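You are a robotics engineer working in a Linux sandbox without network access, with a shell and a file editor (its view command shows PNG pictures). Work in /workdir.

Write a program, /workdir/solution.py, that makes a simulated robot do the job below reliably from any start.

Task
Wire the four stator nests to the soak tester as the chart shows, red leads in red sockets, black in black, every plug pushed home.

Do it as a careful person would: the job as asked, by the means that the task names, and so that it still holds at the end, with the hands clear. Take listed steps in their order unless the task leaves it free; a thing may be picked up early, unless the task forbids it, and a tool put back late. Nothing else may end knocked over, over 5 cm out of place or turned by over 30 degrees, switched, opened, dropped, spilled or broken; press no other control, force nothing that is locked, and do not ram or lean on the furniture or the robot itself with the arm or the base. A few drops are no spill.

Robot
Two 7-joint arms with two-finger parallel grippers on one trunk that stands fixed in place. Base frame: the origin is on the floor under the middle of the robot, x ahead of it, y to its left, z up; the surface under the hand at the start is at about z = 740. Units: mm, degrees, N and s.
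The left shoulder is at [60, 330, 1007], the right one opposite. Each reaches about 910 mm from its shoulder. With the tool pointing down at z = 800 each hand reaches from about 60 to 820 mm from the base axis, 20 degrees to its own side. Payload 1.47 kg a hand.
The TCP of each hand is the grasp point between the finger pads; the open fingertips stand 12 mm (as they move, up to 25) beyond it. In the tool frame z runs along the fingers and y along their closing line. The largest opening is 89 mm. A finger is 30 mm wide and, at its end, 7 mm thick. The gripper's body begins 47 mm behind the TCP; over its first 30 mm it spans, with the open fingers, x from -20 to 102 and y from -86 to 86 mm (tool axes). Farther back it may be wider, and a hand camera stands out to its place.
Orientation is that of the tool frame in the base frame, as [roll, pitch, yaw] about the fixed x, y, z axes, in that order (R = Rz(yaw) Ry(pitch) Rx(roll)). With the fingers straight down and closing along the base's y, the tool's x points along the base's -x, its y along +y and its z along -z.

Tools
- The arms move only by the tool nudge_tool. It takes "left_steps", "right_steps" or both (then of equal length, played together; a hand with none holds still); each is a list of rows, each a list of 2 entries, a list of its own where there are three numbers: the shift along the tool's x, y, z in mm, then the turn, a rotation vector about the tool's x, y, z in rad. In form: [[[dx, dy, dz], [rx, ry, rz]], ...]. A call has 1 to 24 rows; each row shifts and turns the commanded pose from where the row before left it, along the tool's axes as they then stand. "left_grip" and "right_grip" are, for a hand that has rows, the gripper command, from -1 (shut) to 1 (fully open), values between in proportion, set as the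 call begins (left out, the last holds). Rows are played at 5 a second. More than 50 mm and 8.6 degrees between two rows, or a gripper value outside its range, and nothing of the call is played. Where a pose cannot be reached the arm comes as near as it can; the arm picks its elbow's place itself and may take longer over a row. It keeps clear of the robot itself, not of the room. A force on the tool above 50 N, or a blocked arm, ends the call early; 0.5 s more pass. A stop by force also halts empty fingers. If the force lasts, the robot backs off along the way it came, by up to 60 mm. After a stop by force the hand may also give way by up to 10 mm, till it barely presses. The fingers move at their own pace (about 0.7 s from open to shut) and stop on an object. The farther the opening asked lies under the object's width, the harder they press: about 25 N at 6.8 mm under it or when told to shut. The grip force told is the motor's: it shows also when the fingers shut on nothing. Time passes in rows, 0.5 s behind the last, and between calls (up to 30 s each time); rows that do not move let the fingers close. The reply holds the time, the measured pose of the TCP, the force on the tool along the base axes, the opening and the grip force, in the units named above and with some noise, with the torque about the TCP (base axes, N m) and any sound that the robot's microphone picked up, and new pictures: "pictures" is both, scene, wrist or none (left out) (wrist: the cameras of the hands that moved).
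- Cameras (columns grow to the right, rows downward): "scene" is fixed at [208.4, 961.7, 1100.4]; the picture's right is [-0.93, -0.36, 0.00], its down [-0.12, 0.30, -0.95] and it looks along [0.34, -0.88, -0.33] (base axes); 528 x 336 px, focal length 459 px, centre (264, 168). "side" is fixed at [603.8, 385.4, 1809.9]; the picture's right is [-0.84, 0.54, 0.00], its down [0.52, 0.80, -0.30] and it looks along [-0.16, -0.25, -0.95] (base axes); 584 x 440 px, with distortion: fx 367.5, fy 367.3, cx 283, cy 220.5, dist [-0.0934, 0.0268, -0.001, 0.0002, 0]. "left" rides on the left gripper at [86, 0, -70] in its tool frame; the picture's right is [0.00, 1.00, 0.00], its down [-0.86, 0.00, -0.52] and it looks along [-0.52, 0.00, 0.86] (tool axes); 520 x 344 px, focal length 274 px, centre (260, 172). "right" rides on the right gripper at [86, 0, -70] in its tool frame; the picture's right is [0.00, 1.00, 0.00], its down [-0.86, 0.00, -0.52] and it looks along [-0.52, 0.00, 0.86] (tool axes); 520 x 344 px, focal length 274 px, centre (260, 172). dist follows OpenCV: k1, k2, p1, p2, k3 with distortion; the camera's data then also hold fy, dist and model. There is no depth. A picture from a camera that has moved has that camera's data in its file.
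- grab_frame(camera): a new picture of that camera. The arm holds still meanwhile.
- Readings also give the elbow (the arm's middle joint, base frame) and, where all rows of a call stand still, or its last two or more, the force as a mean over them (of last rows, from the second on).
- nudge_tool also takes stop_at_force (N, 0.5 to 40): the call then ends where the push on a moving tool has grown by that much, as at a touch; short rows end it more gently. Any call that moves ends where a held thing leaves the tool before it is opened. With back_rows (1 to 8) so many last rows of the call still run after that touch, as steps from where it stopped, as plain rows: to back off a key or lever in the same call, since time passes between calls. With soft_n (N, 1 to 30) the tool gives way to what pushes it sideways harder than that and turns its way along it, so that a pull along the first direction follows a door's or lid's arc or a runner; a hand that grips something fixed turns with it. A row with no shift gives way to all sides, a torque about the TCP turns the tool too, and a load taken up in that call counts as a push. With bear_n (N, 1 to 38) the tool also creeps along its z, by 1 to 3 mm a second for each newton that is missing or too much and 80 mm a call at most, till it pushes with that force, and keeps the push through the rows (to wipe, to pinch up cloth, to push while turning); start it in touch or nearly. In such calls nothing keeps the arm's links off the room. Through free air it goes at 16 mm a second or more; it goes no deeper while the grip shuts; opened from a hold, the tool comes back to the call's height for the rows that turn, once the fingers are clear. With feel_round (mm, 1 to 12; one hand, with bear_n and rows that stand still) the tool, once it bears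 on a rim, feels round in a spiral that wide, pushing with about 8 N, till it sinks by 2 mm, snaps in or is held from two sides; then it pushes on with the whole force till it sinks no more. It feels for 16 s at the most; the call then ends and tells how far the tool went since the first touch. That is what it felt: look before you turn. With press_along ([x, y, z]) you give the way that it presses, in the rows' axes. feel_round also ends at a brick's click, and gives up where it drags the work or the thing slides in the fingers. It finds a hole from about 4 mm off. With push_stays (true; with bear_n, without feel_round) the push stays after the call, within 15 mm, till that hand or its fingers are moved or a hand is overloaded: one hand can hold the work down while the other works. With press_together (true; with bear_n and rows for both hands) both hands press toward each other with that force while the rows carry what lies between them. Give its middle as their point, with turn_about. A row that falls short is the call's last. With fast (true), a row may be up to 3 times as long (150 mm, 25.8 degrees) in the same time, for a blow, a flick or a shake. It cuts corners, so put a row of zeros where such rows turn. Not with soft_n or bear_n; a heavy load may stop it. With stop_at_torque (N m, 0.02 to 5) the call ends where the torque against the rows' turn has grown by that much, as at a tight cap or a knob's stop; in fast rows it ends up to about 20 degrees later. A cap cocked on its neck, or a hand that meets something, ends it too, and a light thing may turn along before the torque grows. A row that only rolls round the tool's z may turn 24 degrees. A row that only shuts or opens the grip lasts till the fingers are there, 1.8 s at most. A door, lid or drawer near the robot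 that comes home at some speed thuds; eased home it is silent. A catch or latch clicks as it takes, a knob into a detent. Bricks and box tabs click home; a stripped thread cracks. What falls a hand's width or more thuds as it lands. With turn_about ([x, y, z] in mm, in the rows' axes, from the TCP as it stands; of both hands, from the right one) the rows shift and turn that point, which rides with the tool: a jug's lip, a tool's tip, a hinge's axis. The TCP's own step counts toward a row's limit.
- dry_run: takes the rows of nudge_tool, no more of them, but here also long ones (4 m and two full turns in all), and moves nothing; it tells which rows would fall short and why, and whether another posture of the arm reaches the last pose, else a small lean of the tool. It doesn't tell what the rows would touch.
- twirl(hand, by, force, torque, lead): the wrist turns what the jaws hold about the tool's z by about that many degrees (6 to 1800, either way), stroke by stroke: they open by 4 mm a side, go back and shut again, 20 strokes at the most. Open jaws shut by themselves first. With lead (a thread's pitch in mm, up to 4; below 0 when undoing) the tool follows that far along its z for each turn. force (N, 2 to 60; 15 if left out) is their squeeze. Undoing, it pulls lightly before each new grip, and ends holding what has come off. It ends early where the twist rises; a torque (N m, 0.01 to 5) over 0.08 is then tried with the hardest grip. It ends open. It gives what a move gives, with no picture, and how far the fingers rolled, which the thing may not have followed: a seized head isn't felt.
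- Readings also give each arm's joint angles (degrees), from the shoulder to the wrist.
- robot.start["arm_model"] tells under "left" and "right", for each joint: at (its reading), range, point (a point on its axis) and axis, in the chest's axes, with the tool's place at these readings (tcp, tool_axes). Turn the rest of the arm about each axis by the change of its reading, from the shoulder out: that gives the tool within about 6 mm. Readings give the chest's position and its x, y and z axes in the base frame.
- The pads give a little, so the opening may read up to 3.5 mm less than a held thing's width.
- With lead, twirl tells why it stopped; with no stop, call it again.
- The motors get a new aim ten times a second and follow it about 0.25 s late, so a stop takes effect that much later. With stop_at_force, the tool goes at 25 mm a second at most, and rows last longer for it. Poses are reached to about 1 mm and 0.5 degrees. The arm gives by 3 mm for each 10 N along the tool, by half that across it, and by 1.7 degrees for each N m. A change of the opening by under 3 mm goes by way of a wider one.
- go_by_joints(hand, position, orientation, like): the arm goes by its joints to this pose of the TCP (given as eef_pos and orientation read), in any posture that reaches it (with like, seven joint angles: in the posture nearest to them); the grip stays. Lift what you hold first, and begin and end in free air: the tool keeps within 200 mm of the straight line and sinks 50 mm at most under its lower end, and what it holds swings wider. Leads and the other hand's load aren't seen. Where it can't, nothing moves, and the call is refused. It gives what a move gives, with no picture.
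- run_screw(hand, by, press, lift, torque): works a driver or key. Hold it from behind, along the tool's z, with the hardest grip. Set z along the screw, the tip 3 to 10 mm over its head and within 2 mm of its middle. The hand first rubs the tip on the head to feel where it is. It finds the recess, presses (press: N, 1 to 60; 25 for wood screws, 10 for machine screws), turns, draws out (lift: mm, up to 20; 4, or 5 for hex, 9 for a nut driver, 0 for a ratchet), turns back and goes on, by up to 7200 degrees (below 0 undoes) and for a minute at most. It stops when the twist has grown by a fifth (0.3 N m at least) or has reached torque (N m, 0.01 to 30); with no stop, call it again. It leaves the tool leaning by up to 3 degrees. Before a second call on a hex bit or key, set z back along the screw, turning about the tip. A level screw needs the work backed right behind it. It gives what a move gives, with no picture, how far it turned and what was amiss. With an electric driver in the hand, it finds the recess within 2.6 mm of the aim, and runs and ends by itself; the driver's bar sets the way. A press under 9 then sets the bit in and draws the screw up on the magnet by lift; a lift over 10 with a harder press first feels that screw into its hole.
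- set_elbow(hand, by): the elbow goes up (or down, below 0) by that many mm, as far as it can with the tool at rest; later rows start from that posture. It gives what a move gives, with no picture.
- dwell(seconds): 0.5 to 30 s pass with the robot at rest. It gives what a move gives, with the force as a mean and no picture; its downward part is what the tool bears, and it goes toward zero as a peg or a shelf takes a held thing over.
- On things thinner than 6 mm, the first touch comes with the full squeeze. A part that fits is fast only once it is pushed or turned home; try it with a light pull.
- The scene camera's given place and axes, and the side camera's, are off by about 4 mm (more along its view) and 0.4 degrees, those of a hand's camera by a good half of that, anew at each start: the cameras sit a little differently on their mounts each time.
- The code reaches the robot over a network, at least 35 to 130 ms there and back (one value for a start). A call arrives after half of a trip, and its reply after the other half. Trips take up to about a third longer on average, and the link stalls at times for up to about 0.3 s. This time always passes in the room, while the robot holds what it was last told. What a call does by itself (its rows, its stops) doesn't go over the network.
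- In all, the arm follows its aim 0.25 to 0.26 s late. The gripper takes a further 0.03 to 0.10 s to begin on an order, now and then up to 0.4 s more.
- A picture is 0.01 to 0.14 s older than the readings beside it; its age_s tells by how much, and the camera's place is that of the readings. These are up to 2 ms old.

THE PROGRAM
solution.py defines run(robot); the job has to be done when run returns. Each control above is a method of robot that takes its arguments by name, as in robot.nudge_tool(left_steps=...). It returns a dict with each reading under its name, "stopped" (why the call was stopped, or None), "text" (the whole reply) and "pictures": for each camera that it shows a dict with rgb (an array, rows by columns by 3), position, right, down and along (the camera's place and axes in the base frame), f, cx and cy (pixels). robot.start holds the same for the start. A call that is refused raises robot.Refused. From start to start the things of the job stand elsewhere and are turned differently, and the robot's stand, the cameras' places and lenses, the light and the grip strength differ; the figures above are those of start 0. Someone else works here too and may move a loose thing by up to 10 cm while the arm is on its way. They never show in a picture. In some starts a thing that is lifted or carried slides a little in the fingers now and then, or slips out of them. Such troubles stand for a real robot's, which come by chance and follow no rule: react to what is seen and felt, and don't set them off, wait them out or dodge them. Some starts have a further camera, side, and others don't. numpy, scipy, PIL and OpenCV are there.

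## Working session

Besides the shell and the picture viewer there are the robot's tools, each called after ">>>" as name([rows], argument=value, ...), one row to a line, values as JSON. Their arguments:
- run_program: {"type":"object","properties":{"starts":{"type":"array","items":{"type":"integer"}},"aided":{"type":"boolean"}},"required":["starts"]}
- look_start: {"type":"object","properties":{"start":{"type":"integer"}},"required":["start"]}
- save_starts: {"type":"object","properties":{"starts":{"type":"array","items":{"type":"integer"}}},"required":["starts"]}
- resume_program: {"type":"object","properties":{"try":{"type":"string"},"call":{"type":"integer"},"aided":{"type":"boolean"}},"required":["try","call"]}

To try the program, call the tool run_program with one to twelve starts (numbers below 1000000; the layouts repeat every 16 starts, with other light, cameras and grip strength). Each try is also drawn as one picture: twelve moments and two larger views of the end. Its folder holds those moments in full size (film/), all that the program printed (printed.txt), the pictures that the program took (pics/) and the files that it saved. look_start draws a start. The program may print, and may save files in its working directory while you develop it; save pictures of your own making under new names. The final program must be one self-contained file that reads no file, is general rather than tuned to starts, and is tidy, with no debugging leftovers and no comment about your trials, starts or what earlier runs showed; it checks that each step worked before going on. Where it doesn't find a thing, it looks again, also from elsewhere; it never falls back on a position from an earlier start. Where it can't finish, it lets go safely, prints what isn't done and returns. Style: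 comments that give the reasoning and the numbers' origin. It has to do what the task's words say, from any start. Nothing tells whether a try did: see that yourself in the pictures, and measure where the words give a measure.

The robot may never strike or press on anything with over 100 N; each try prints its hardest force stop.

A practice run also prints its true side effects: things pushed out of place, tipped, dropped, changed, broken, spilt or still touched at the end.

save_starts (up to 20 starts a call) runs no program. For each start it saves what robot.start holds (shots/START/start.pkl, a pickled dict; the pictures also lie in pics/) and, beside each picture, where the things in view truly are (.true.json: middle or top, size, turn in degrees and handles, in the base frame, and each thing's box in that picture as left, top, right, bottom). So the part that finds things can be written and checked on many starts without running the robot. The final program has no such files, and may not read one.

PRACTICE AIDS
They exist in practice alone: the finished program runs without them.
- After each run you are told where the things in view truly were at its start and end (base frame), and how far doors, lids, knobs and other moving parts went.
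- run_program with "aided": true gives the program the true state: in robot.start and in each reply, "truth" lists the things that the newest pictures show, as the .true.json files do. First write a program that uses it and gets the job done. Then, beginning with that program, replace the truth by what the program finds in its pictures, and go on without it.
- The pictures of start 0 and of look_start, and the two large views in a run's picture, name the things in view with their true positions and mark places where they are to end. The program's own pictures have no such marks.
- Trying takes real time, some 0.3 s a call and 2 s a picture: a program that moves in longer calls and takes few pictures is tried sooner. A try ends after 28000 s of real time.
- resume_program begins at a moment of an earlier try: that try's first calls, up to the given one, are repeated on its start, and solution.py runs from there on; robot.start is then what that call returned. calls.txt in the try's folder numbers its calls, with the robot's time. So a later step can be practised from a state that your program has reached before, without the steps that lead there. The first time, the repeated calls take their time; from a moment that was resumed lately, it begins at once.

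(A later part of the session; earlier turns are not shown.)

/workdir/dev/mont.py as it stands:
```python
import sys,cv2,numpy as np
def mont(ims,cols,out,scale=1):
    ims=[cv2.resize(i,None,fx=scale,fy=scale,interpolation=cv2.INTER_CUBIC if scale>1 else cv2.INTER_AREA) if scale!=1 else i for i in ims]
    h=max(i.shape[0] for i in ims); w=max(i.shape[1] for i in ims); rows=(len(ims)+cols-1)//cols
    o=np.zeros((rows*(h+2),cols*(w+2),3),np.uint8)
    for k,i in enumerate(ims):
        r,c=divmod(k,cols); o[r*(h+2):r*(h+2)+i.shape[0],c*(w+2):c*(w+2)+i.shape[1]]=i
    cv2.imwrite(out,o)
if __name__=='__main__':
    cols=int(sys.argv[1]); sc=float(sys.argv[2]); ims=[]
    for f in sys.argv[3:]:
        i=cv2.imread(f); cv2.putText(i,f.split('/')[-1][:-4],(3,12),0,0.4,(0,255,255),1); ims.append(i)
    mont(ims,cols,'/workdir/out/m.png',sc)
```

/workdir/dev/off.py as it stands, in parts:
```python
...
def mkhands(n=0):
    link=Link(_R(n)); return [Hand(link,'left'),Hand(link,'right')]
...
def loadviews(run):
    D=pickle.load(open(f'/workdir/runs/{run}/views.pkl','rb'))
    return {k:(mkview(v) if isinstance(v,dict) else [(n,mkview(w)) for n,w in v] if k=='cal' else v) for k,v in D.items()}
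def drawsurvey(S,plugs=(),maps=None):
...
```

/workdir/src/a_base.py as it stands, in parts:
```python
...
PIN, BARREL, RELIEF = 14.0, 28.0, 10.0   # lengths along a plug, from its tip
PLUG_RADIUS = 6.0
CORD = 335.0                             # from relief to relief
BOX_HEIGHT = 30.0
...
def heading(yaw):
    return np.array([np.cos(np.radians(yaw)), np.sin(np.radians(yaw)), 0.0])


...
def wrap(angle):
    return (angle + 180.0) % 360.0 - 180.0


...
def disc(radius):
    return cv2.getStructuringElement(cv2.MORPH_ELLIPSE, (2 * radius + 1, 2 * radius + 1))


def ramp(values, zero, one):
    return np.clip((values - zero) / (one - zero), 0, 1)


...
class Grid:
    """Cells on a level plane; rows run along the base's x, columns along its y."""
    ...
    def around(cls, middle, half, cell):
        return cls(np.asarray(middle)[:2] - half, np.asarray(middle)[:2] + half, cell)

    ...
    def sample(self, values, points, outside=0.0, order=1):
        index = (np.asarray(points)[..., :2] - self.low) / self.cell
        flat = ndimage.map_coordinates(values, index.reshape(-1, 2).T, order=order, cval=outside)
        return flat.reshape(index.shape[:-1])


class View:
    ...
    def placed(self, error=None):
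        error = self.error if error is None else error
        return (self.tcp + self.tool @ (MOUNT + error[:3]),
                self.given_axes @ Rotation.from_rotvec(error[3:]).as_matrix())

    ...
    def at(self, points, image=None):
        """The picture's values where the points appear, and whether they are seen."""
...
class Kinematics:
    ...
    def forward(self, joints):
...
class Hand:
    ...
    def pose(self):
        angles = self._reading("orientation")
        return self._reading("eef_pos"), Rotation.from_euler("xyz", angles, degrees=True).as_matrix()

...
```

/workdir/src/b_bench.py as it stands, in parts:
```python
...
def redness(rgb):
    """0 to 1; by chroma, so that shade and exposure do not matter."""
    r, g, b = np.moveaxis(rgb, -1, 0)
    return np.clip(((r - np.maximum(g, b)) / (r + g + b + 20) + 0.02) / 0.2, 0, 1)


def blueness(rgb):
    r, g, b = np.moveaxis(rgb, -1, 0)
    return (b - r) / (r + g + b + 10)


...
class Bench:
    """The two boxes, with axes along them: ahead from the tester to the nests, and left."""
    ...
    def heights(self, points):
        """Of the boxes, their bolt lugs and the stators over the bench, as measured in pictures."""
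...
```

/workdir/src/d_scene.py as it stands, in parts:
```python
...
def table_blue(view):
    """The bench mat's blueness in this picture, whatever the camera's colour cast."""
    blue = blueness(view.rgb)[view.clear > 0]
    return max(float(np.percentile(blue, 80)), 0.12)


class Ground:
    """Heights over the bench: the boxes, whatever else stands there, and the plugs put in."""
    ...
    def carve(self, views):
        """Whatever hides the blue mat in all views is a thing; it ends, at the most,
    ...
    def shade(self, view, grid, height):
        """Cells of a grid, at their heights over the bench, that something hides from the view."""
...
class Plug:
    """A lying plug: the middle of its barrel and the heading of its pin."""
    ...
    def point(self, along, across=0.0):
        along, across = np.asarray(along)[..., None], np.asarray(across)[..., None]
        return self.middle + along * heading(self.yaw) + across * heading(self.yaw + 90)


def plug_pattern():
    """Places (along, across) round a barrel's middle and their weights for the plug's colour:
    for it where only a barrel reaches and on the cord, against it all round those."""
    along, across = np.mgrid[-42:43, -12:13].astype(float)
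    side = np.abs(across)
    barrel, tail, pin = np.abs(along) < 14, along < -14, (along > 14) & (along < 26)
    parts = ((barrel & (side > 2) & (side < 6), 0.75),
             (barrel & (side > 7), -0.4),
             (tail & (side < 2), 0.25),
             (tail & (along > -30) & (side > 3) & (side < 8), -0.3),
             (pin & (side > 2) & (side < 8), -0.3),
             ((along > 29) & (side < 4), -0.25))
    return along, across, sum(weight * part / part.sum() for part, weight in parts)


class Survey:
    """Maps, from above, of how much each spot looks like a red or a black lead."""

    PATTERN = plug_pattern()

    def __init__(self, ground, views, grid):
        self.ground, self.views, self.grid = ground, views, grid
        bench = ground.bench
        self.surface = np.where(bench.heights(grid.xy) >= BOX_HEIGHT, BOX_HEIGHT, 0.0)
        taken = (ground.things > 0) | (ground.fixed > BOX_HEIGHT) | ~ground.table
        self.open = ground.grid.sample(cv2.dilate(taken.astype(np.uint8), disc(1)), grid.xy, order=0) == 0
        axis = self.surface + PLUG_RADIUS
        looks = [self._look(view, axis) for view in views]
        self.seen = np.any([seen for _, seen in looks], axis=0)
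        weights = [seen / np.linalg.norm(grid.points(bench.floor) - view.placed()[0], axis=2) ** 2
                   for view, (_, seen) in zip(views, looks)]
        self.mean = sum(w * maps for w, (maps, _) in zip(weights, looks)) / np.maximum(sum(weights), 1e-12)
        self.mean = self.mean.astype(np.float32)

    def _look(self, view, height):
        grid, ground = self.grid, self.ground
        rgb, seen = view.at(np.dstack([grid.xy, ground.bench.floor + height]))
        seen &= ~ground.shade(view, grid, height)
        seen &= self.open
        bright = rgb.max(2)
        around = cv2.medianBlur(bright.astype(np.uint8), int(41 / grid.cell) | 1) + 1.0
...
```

View /workdir/out/m.png

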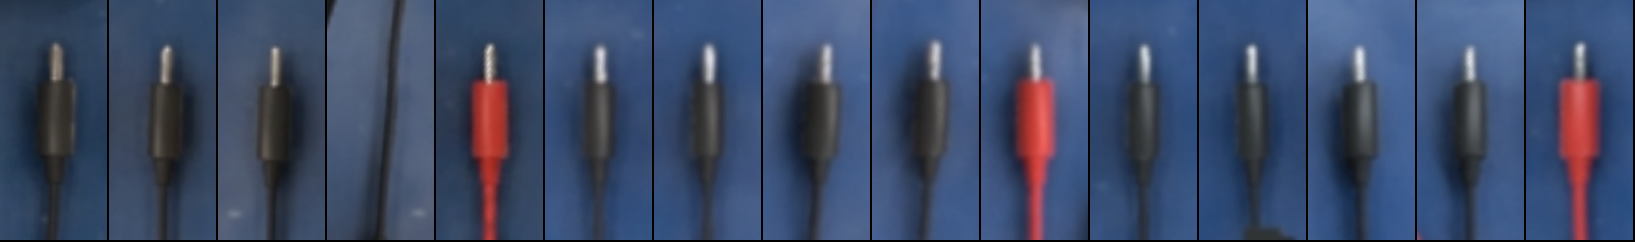

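```bash
cd /workdir && python3 - <<'E'
s=open('/workdir/src/d_scene.py').read()
a=s.index('def plug_pattern')
s=s[:a]+'''def plug_pattern():
    """Places (along, across) round a barrel's middle, and two sets of weights for its colour.
    The first counts it where only a barrel reaches and on the cord, and against it all round
    those; the second tells how lopsided the barrel is, as a bare cord would fill one side."""
    along, across = np.mgrid[-42:43, -12:13].astype(float)
    side = np.abs(across)
    barrel, tail, pin = np.abs(along) < 14, along < -14, (along > 14) & (along < 26)
    rim = barrel & (side > 2) & (side < 6)
    parts = ((rim, 0.75),
             (barrel & (side > 7), -0.4),
             (tail & (side < 2), 0.25),
             (tail & (along > -30) & (side > 3) & (side < 8), -0.3),
             (pin & (side > 2) & (side < 8), -0.3),
             ((along > 29) & (side < 4), -0.25))
    weights = sum(weight * part / part.sum() for part, weight in parts)
    return along, across, np.stack([weights, 0.75 * rim * np.sign(across) / rim.sum()])


class Survey:
    """Maps, from above, of how much each millimetre looks like a red or a black lead."""

    ALONG, ACROSS, WEIGHTS = plug_pattern()

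    def __init__(self, ground, views, middle, half):
        self.ground, self.views = ground, views
        self.grid = grid = Grid.around(middle, np.asarray(half), 1.0)
        self.surface = np.where(ground.bench.heights(grid.xy) >= BOX_HEIGHT, BOX_HEIGHT, 0.0)
        taken = ((ground.things > 0) | (ground.fixed > BOX_HEIGHT) | ~ground.table).astype(np.uint8)
        self.open = ground.grid.sample(cv2.dilate(taken, disc(2)), grid.xy, order=0) == 0
        maps, seen = map(np.array, zip(*[self._look(view, PLUG_RADIUS) for view in views]))
        near = np.array([np.linalg.norm(grid.points(ground.bench.floor) - view.placed()[0], axis=2) ** -2
                         for view in views]) * seen
        self.seen = seen.any(0)
        self.mean = ((maps * near[:, None]).sum(0) / (near.sum(0) + 1e-12)).astype(np.float32)
        self.most = maps.max(0)

    def _look(self, view, height):
        grid, ground, height = self.grid, self.ground, self.surface + height
        rgb, seen = view.at(np.dstack([grid.xy, ground.bench.floor + height]))
        seen &= self.open & ~ground.shade(view, grid, height)
        light = rgb[..., 2] / (cv2.medianBlur(rgb[..., 2].astype(np.uint8), 41) + 1.0)
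        # On the mat, shadows are as dark as a glossy black plug but stay blue; the boxes are grey.
        black = np.where(self.surface > 0, ramp(light, 0.85, 0.6),
                         ramp(light, 1.05, 0.8) * ramp(blueness(rgb) / table_blue(view), 0.8, 0.35))
        red = redness(rgb)
        return np.stack([red * ramp(-blueness(rgb), 0.0, 0.3), black * (1 - red)]) * seen, seen

    def _score(self, pose, colour):
        points = Plug(colour, [*pose[:2], 0.0], pose[2], 0).point(self.ALONG, self.ACROSS)
        match, lopsided = (self.WEIGHTS * self.grid.sample(self.mean[colour], points)).sum((1, 2))
        return match - abs(lopsided)

    def plugs(self, colour, least=0.5):
        """The plugs of a colour, best first: sought every 2 mm and 15 degrees, then fitted."""
        coarse = cv2.blur(self.mean[colour], (3, 3))[::2, ::2]
        offsets = 2.0 * np.moveaxis(np.indices((45, 45)) - 22, 0, -1)
        yaws, scores = np.arange(-180.0, 180.0, 15.0), []
        for yaw in yaws:
            index = [offsets @ heading(yaw)[:2] - self.ALONG[0, 0], offsets @ heading(yaw + 90)[:2] - self.ACROSS[0, 0]]
            match, lopsided = (cv2.filter2D(coarse, -1, 4 * ndimage.map_coordinates(w, index, order=1))
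                               for w in self.WEIGHTS)
            scores.append(match - np.abs(lopsided))
        scores = np.array(scores)
        best, found = scores.max(0), []
        for i, j in zip(*np.nonzero((best > least - 0.2) & (best == ndimage.maximum_filter(best, 5)))):
            first = np.append(self.grid.xy[2 * i, 2 * j], yaws[scores[:, i, j].argmax()])
            simplex = first + np.vstack([np.zeros(3), np.diag([1.5, 1.5, 6.0])])
            fit = minimize(lambda pose: -self._score(pose, colour), first, method="Nelder-Mead",
                           options=dict(initial_simplex=simplex, xatol=0.1, fatol=1))
            z = self.ground.bench.floor + self.surface[2 * i, 2 * j] + PLUG_RADIUS
            found.append(Plug(colour, [*fit.x[:2], z], fit.x[2], -fit.fun))
        plugs = []
        for plug in sorted(found, key=lambda p: -p.score):
            if plug.score > least and not any(p.overlaps(plug) for p in plugs):
                plugs.append(plug)
        return plugs

    def follow(self, plug, ends):
        """Follow a plug's cord, keeping the 400 likeliest ways at each step of 4 mm.
        For each end (point, heading of the cord or None, least length) this gives
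        the mean evidence along the best way there, and that way."""
        own, other = self.most[plug.colour], self.most[1 - plug.colour]
        # What is hidden, or crossed by the other colour, speaks neither for nor against.
        evidence = np.maximum(cv2.GaussianBlur(own, (0, 0), 1.0), 0.45 * np.maximum(other, ~self.seen))
        bends = np.radians([0, -5, 5, -11, 11, -20, 20, -32, 32])
        ways = plug.point(-BARREL / 2 - RELIEF)[None, None, :2]
        angle, total = np.radians([plug.yaw + 180]), np.zeros(1)
        best = [(0.0, None)] * len(ends)
        for step in range(1, int((CORD + 60) / 4)):
            parent = np.repeat(np.arange(len(ways)), len(bends))
            angle = (angle[:, None] + bends).ravel()
            place = ways[parent, -1] + 4 * np.c_[np.cos(angle), np.sin(angle)]
            total = (total[:, None] - 1.5 * bends ** 2).ravel() + self.grid.sample(evidence, place, outside=0.45)
            order = np.argsort(-total)
            state = np.rint(np.c_[place / 3, wrap(np.degrees(angle)) / 12][order]).astype(int) @ [1, 1 << 12, 1 << 24]
            keep = order[np.sort(np.unique(state, return_index=True)[1])[:400]]
            ways = np.concatenate([ways[parent[keep]], place[keep, None]], axis=1)
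            angle, total = angle[keep], total[keep]
            for n, (end, yaw, length) in enumerate(ends):
                there = np.linalg.norm(ways[:, -1] - end[:2], axis=1) < 8
                if yaw is not None:
                    there &= np.cos(angle - np.radians(yaw)) > 0.7
                if 4 * step >= length and there.any() and total[there][0] / step > best[n][0]:
                    best[n] = (total[there][0] / step, ways[there][0])
        return best
'''
s=s.replace('''        return self.middle + along * heading(self.yaw) + across * heading(self.yaw + 90)
''','''        return self.middle + along * heading(self.yaw) + across * heading(self.yaw + 90)

    def overlaps(self, other):
        apart = other.middle - self.middle
        return abs(apart @ heading(self.yaw)) < 24 and abs(apart @ heading(self.yaw + 90)) < 9
''')
open('/workdir/src/d_scene.py','w').write(s)
E
cat > dev/t3.py <<'E'
exec(open('/workdir/dev/off.py').read())
ims=[];hs=[]
for r in ['008_start7','008_start9','008_start14']:
    V=loadviews(r); B=Bench(V['lat']); G=Ground(B); t=time.time()
    G.carve([V[h,k] for h in('left','right') for k in range(3)]+[v for n,v in V['cal']])
    for h,s in(('left',1),('right',-1)):
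        t=time.time(); S=Survey(G,[V[h,0],V[h,1]],B.point(0,s*380),[330,250]); t1=time.time()
        P=S.plugs(0,0.3)+S.plugs(1,0.3); t2=time.time(); o=[]
        for p in P:
            if p.score<0.5: continue
            Q=[q for q in P if q.colour==p.colour and q is not p and q.score>0.5]
            f=S.follow(p,[(q.point(-24),q.yaw,CORD-50) for q in Q]); k=np.argmax([x[0] for x in f]); p.cord=f[k][1]
            o.append('/'.join('%.2f'%x for x in sorted([x[0] for x in f])[:-3:-1])+'(%d)'%(0 if p.cord is None else 4*len(p.cord)))
        print(r,h," ".join("RB"[p.colour]+"%.2f"%p.score for p in P[:14]),round(t1-t,1),round(t2-t1,1),round(time.time()-t2,1)); print('   ',*o)
        ims.append(drawsurvey(S,P))
mont(ims,3,'/workdir/out/m.png',0.8)
E
python3 dev/t3.py
```

```text
008_start7 left R0.96 R0.95 R0.93 R0.91 R0.43 R0.42 R0.38 R0.38 B0.76 B0.75 B0.58 B0.39 B0.38 B0.31 0.3 11.0 1.2
    0.87/0.00(348) 0.00/0.00(0) 0.00/0.00(0) 0.87/0.00(348) 0.87/0.00(340) 0.87/0.00(336) 0.00/0.00(0)
008_start7 right R0.95 R0.95 R0.93 R0.93 R0.32 R0.30 B0.86 B0.86 B0.77 B0.75 B0.44 B0.34 B0.33 B0.31 0.3 10.4 1.8
    0.82/0.00(344) 0.82/0.00(344) 0.85/0.00(348) 0.85/0.00(348) 0.60/0.00(352) 0.00/0.00(0) 0.81/0.00(348) 0.82/0.00(348)
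008_start9 left R0.96 R0.96 R0.95 R0.94 R0.41 R0.32 B0.92 B0.90 B0.67 B0.51 B0.36 B0.34 B0.31 0.3 12.1 1.5
    0.78/0.00(352) 0.78/0.00(352) 0.81/0.00(352) 0.81/0.00(352) 0.00/0.00(0) 0.00/0.00(0) 0.00/0.00(0) 0.00/0.00(0)
008_start9 right R0.96 R0.96 R0.95 R0.79 R0.32 B0.91 B0.89 B0.85 B0.83 B0.58 B0.43 B0.39 0.3 12.0 2.1
    0.87/0.00(344) 0.81/0.00(328) 0.88/0.00(344) 0.81/0.00(340) 0.64/0.00(348) 0.75/0.00(352) 0.75/0.00(352) 0.64/0.00(348) 0.00/0.00(0)
008_start14 left R0.96 R0.96 R0.95 R0.95 R0.44 R0.44 R0.32 R0.31 R0.31 R0.30 B0.94 B0.94 B0.94 B0.94 0.4 13.2 1.8
    0.84/0.00(352) 0.84/0.00(352) 0.75/0.00(352) 0.75/0.00(352) 0.72/0.00(344) 0.75/0.00(344) 0.75/0.00(344) 0.72/0.00(344)
008_start14 right R0.96 R0.96 R0.92 R0.69 R0.33 B0.89 B0.81 B0.81 B0.80 B0.44 B0.39 B0.38 B0.31 0.3 13.5 2.2
    0.87/0.00(340) 0.87/0.00(340) 0.00/0.00(0) 0.00/0.00(0) 0.49/0.00(348) 0.49/0.00(348) 0.63/0.00(352) 0.63/0.00(352)
```

View /workdir/out/m.png

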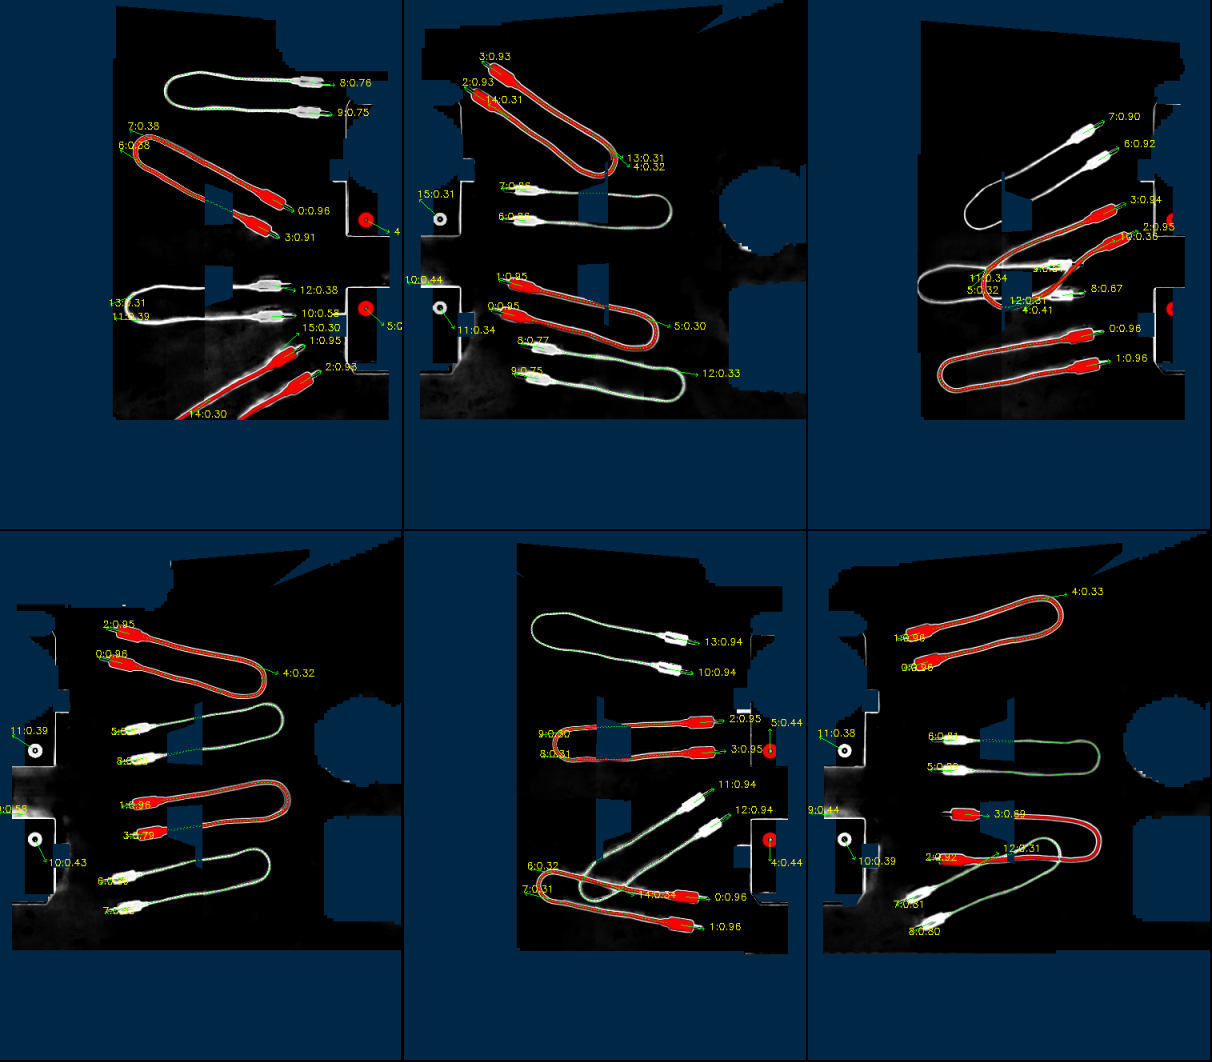

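```bash
cd /workdir && cut -c1-110 runs/005_start0/printed.txt | head -26; cut -c1-110 runs/003_start0/printed.txt | head -14; python3 - <<'E'
exec(open('/workdir/dev/off.py').read())
h=mkhands(0)[0]; a=h.arm; print(np.degrees(a.low),np.degrees(a.high))
t,R,P,A=a.forward(h.joints); print((P-t)@R); print(A@R)
E
```

```text
t 21.1 left [594.9, 242.7, 819.8]  F [0.2, -0.1, 0.0] M [-0.02, -0.01, 0.03] w 12.3 25.1 J [28.5, 17.9, -20.3,
t 22.2 left [595.1, 241.8, 816.5]  F [0.1, -0.6, 0.2] M [0.04, 0.02, -0.03] w 12.3 24.9 J [28.6, 18.6, -20.3, 
t 23.4 left [594.3, 241.6, 815.1]  F [0.0, 0.2, -0.2] M [-0.04, -0.04, 0.0] w 12.3 24.6 J [28.9, 18.7, -20.5, 
t 24.7 left [595.5, 241.8, 812.9]  F [0.8, -0.3, 1.1] M [-0.01, -0.01, 0.01] w 12.3 24.8 J [28.6, 19.2, -20.3,
t 25.8 left [595.4, 241.7, 812.6]  F [0.0, 0.1, 2.6] M [0.03, -0.1, 0.03] w 12.3 25.2 J [29.2, 19.4, -20.9, 13
t 27.0 left [596.1, 242.4, 809.8]  F [2.0, 2.0, 2.4] M [0.02, -0.16, 0.03] w 12.3 24.8 J [29.3, 20.0, -21.1, 1
t 28.3 left [596.0, 242.2, 808.7]  F [0.8, 2.2, 4.0] M [0.08, -0.1, 0.01] w 12.3 25.2 J [29.6, 20.3, -21.3, 13
t 29.5 left [596.4, 242.2, 806.2]  F [1.7, 3.2, 3.1] M [0.07, -0.09, 0.03] w 12.3 24.5 J [29.5, 20.7, -21.2, 1
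t 30.6 left [596.2, 242.4, 805.3]  F [1.0, 2.5, 4.6] M [0.07, -0.1, 0.04] w 12.3 24.8 J [29.5, 20.9, -21.3, 13
t 32.0 left [596.0, 242.4, 804.3]  F [-0.6, 2.4, 8.2] M [0.11, -0.07, 0.07] w 12.3 24.7 J [29.6, 21.1, -21.4, 
t 33.2 left [596.2, 242.5, 803.5]  F [-2.6, 2.5, 9.8] M [0.13, -0.11, 0.1] w 12.3 24.8 J [29.6, 21.3, -21.4, 1
t 34.4 left [596.6, 242.2, 802.9]  F [-2.3, 3.0, 10.9] M [0.1, -0.09, 0.05] w 12.3 24.9 J [29.7, 21.5, -21.5, 
t 35.6 left [596.5, 242.3, 798.8]  F [0.4, 2.6, 9.0] M [0.1, -0.18, 0.09] w 12.3 24.3 J [29.7, 22.2, -21.5, 13
['heard: snap']
t 36.7 left [596.5, 242.3, 798.7]  F [-1.4, 2.8, 10.4] M [0.07, -0.13, 0.06] w 12.3 24.9 J [29.7, 22.2, -21.5,
t 37.9 left [596.5, 242.4, 798.7]  F [-5.5, 2.7, 14.8] M [0.04, -0.09, 0.04] w 12.3 25.0 J [29.4, 22.2, -21.2,
t 39.8 left [596.7, 242.3, 798.8]  F [-1.5, 0.1, 1.2] M [0.01, 0.03, -0.02] w 26.1 0.5 J [29.2, 22.1, -21.1, 1
t 40.7 left [574.5, 241.5, 826.6] err [-1.8 -0.8 -6.6] 0.7 F [-0.1, 0.2, -0.1] M [0.02, -0.02, 0.0] w 26.1 0.1
t 42.4 left [465.6, 299.9, 965.2] err [-1.1 -2.4 -3.6] 0.3 F [0.5, 0.5, -0.1] M [-0.01, 0.0, 0.02] w 26.1 0.1 
t 3.0 left [640.2, 337.9, 827.3] err [-0.1 -1.5  1.3] 0.2 F [0.1, -0.7, 0.4] M [0.06, 0.03, -0.04] w 30.3 0.1 
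t 3.8 left [639.9, 339.4, 826.4]  F [-0.2, 0.2, -0.2] M [0.01, -0.02, 0.0] w 30.3 0.1 J [-10.2, 63.0, -18.4, 5
t 4.6 left [639.9, 339.5, 826.5]  F [0.1, -0.6, 0.4] M [0.04, 0.01, -0.03] w 30.3 0.0 J [-10.2, 63.0, -18.4, 5
t 5.6 left [641.0, 340.8, 774.6] err [ 0.7  1.4 -1.4] 0.2 F [0.2, 0.2, 1.0] M [-0.02, -0.05, -0.01] w 30.3 0.1
t 6.4 left [640.6, 340.7, 774.2]  F [-0.2, -0.5, -1.0] M [0.0, 0.02, -0.03] w 30.3 0.1 J [-9.9, 69.5, -19.5, 5
t 7.2 left [640.3, 339.1, 776.2] err [-0.  -0.3  0.2] 0.4 F [-0.4, 0.4, 0.3] M [0.02, 0.01, -0.03] w 30.3 0.1 
t 9.5 left [640.1, 338.2, 765.3] err [-0.2 -1.2  4.3] 0.1 F [-0.5, 0.1, -0.3] M [-0.02, 0.02, 0.01] w 30.3 0.0
t 10.7 left [640.0, 338.2, 765.4]  F [0.3, -0.3, 0.7] M [0.0, 0.0, -0.01] w 30.3 0.1 J [-9.9, 70.3, -19.1, 54.
t 11.5 left [640.1, 338.2, 766.4]  F [-0.2, -0.6, 0.2] M [0.03, -0.01, 0.0] w 30.3 0.0 J [-9.9, 70.1, -19.1, 5
t 13.2 left [640.0, 338.1, 766.4]  F [-0.3, -0.1, 0.2] M [-0.02, 0.01, -0.01] w 12.6 24.8 J [-9.9, 70.1, -19.1
t 14.3 left [639.9, 338.5, 824.5] err [-0.4 -0.9 -1.5] 0.1 F [-0.2, -0.4, -0.6] M [-0.03, 0.02, 0.02] w 12.6 2
t 17.8 left [596.6, 240.1, 864.4] err [1.1 1.6 1.2] 0.5 F [0.5, 1.0, -0.6] M [-0.01, 0.01, 0.04] w 12.6 24.9 J
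t 19.0 left [596.2, 238.8, 818.2] err [0.7 0.3 0. ] 0.3 F [-0.5, 0.1, -0.4] M [-0.01, 0.0, 0.04] w 12.6 24.8 J
t 19.8 left [595.2, 238.7, 818.5] err [-0.3  0.2  0.3] 0.3 F [0.0, 0.1, 0.6] M [-0.02, -0.02, -0.01] w 12.6 24
[-175. -116. -175.   -3. -175.  -95. -175.] [175. 118. 175. 181. 175. 178. 175.]
[[ 415.21  137.79  -15.42]
 [ 415.21  137.79  -15.42]
 [ 444.93  160.6  -306.03]
 [ 395.72  143.54 -312.41]
 [  71.22   26.42 -246.8 ]
 [  71.22   26.42 -246.8 ]
 [   0.     -0.01 -149.8 ]]
[[ 0.    0.    1.  ]
 [-0.61  0.79  0.  ]
 [-0.1  -0.08  0.99]
 [-0.33  0.94  0.04]
 [ 0.86  0.32 -0.4 ]
 [-0.35  0.94  0.  ]
 [ 0.    0.   -1.  ]]
```

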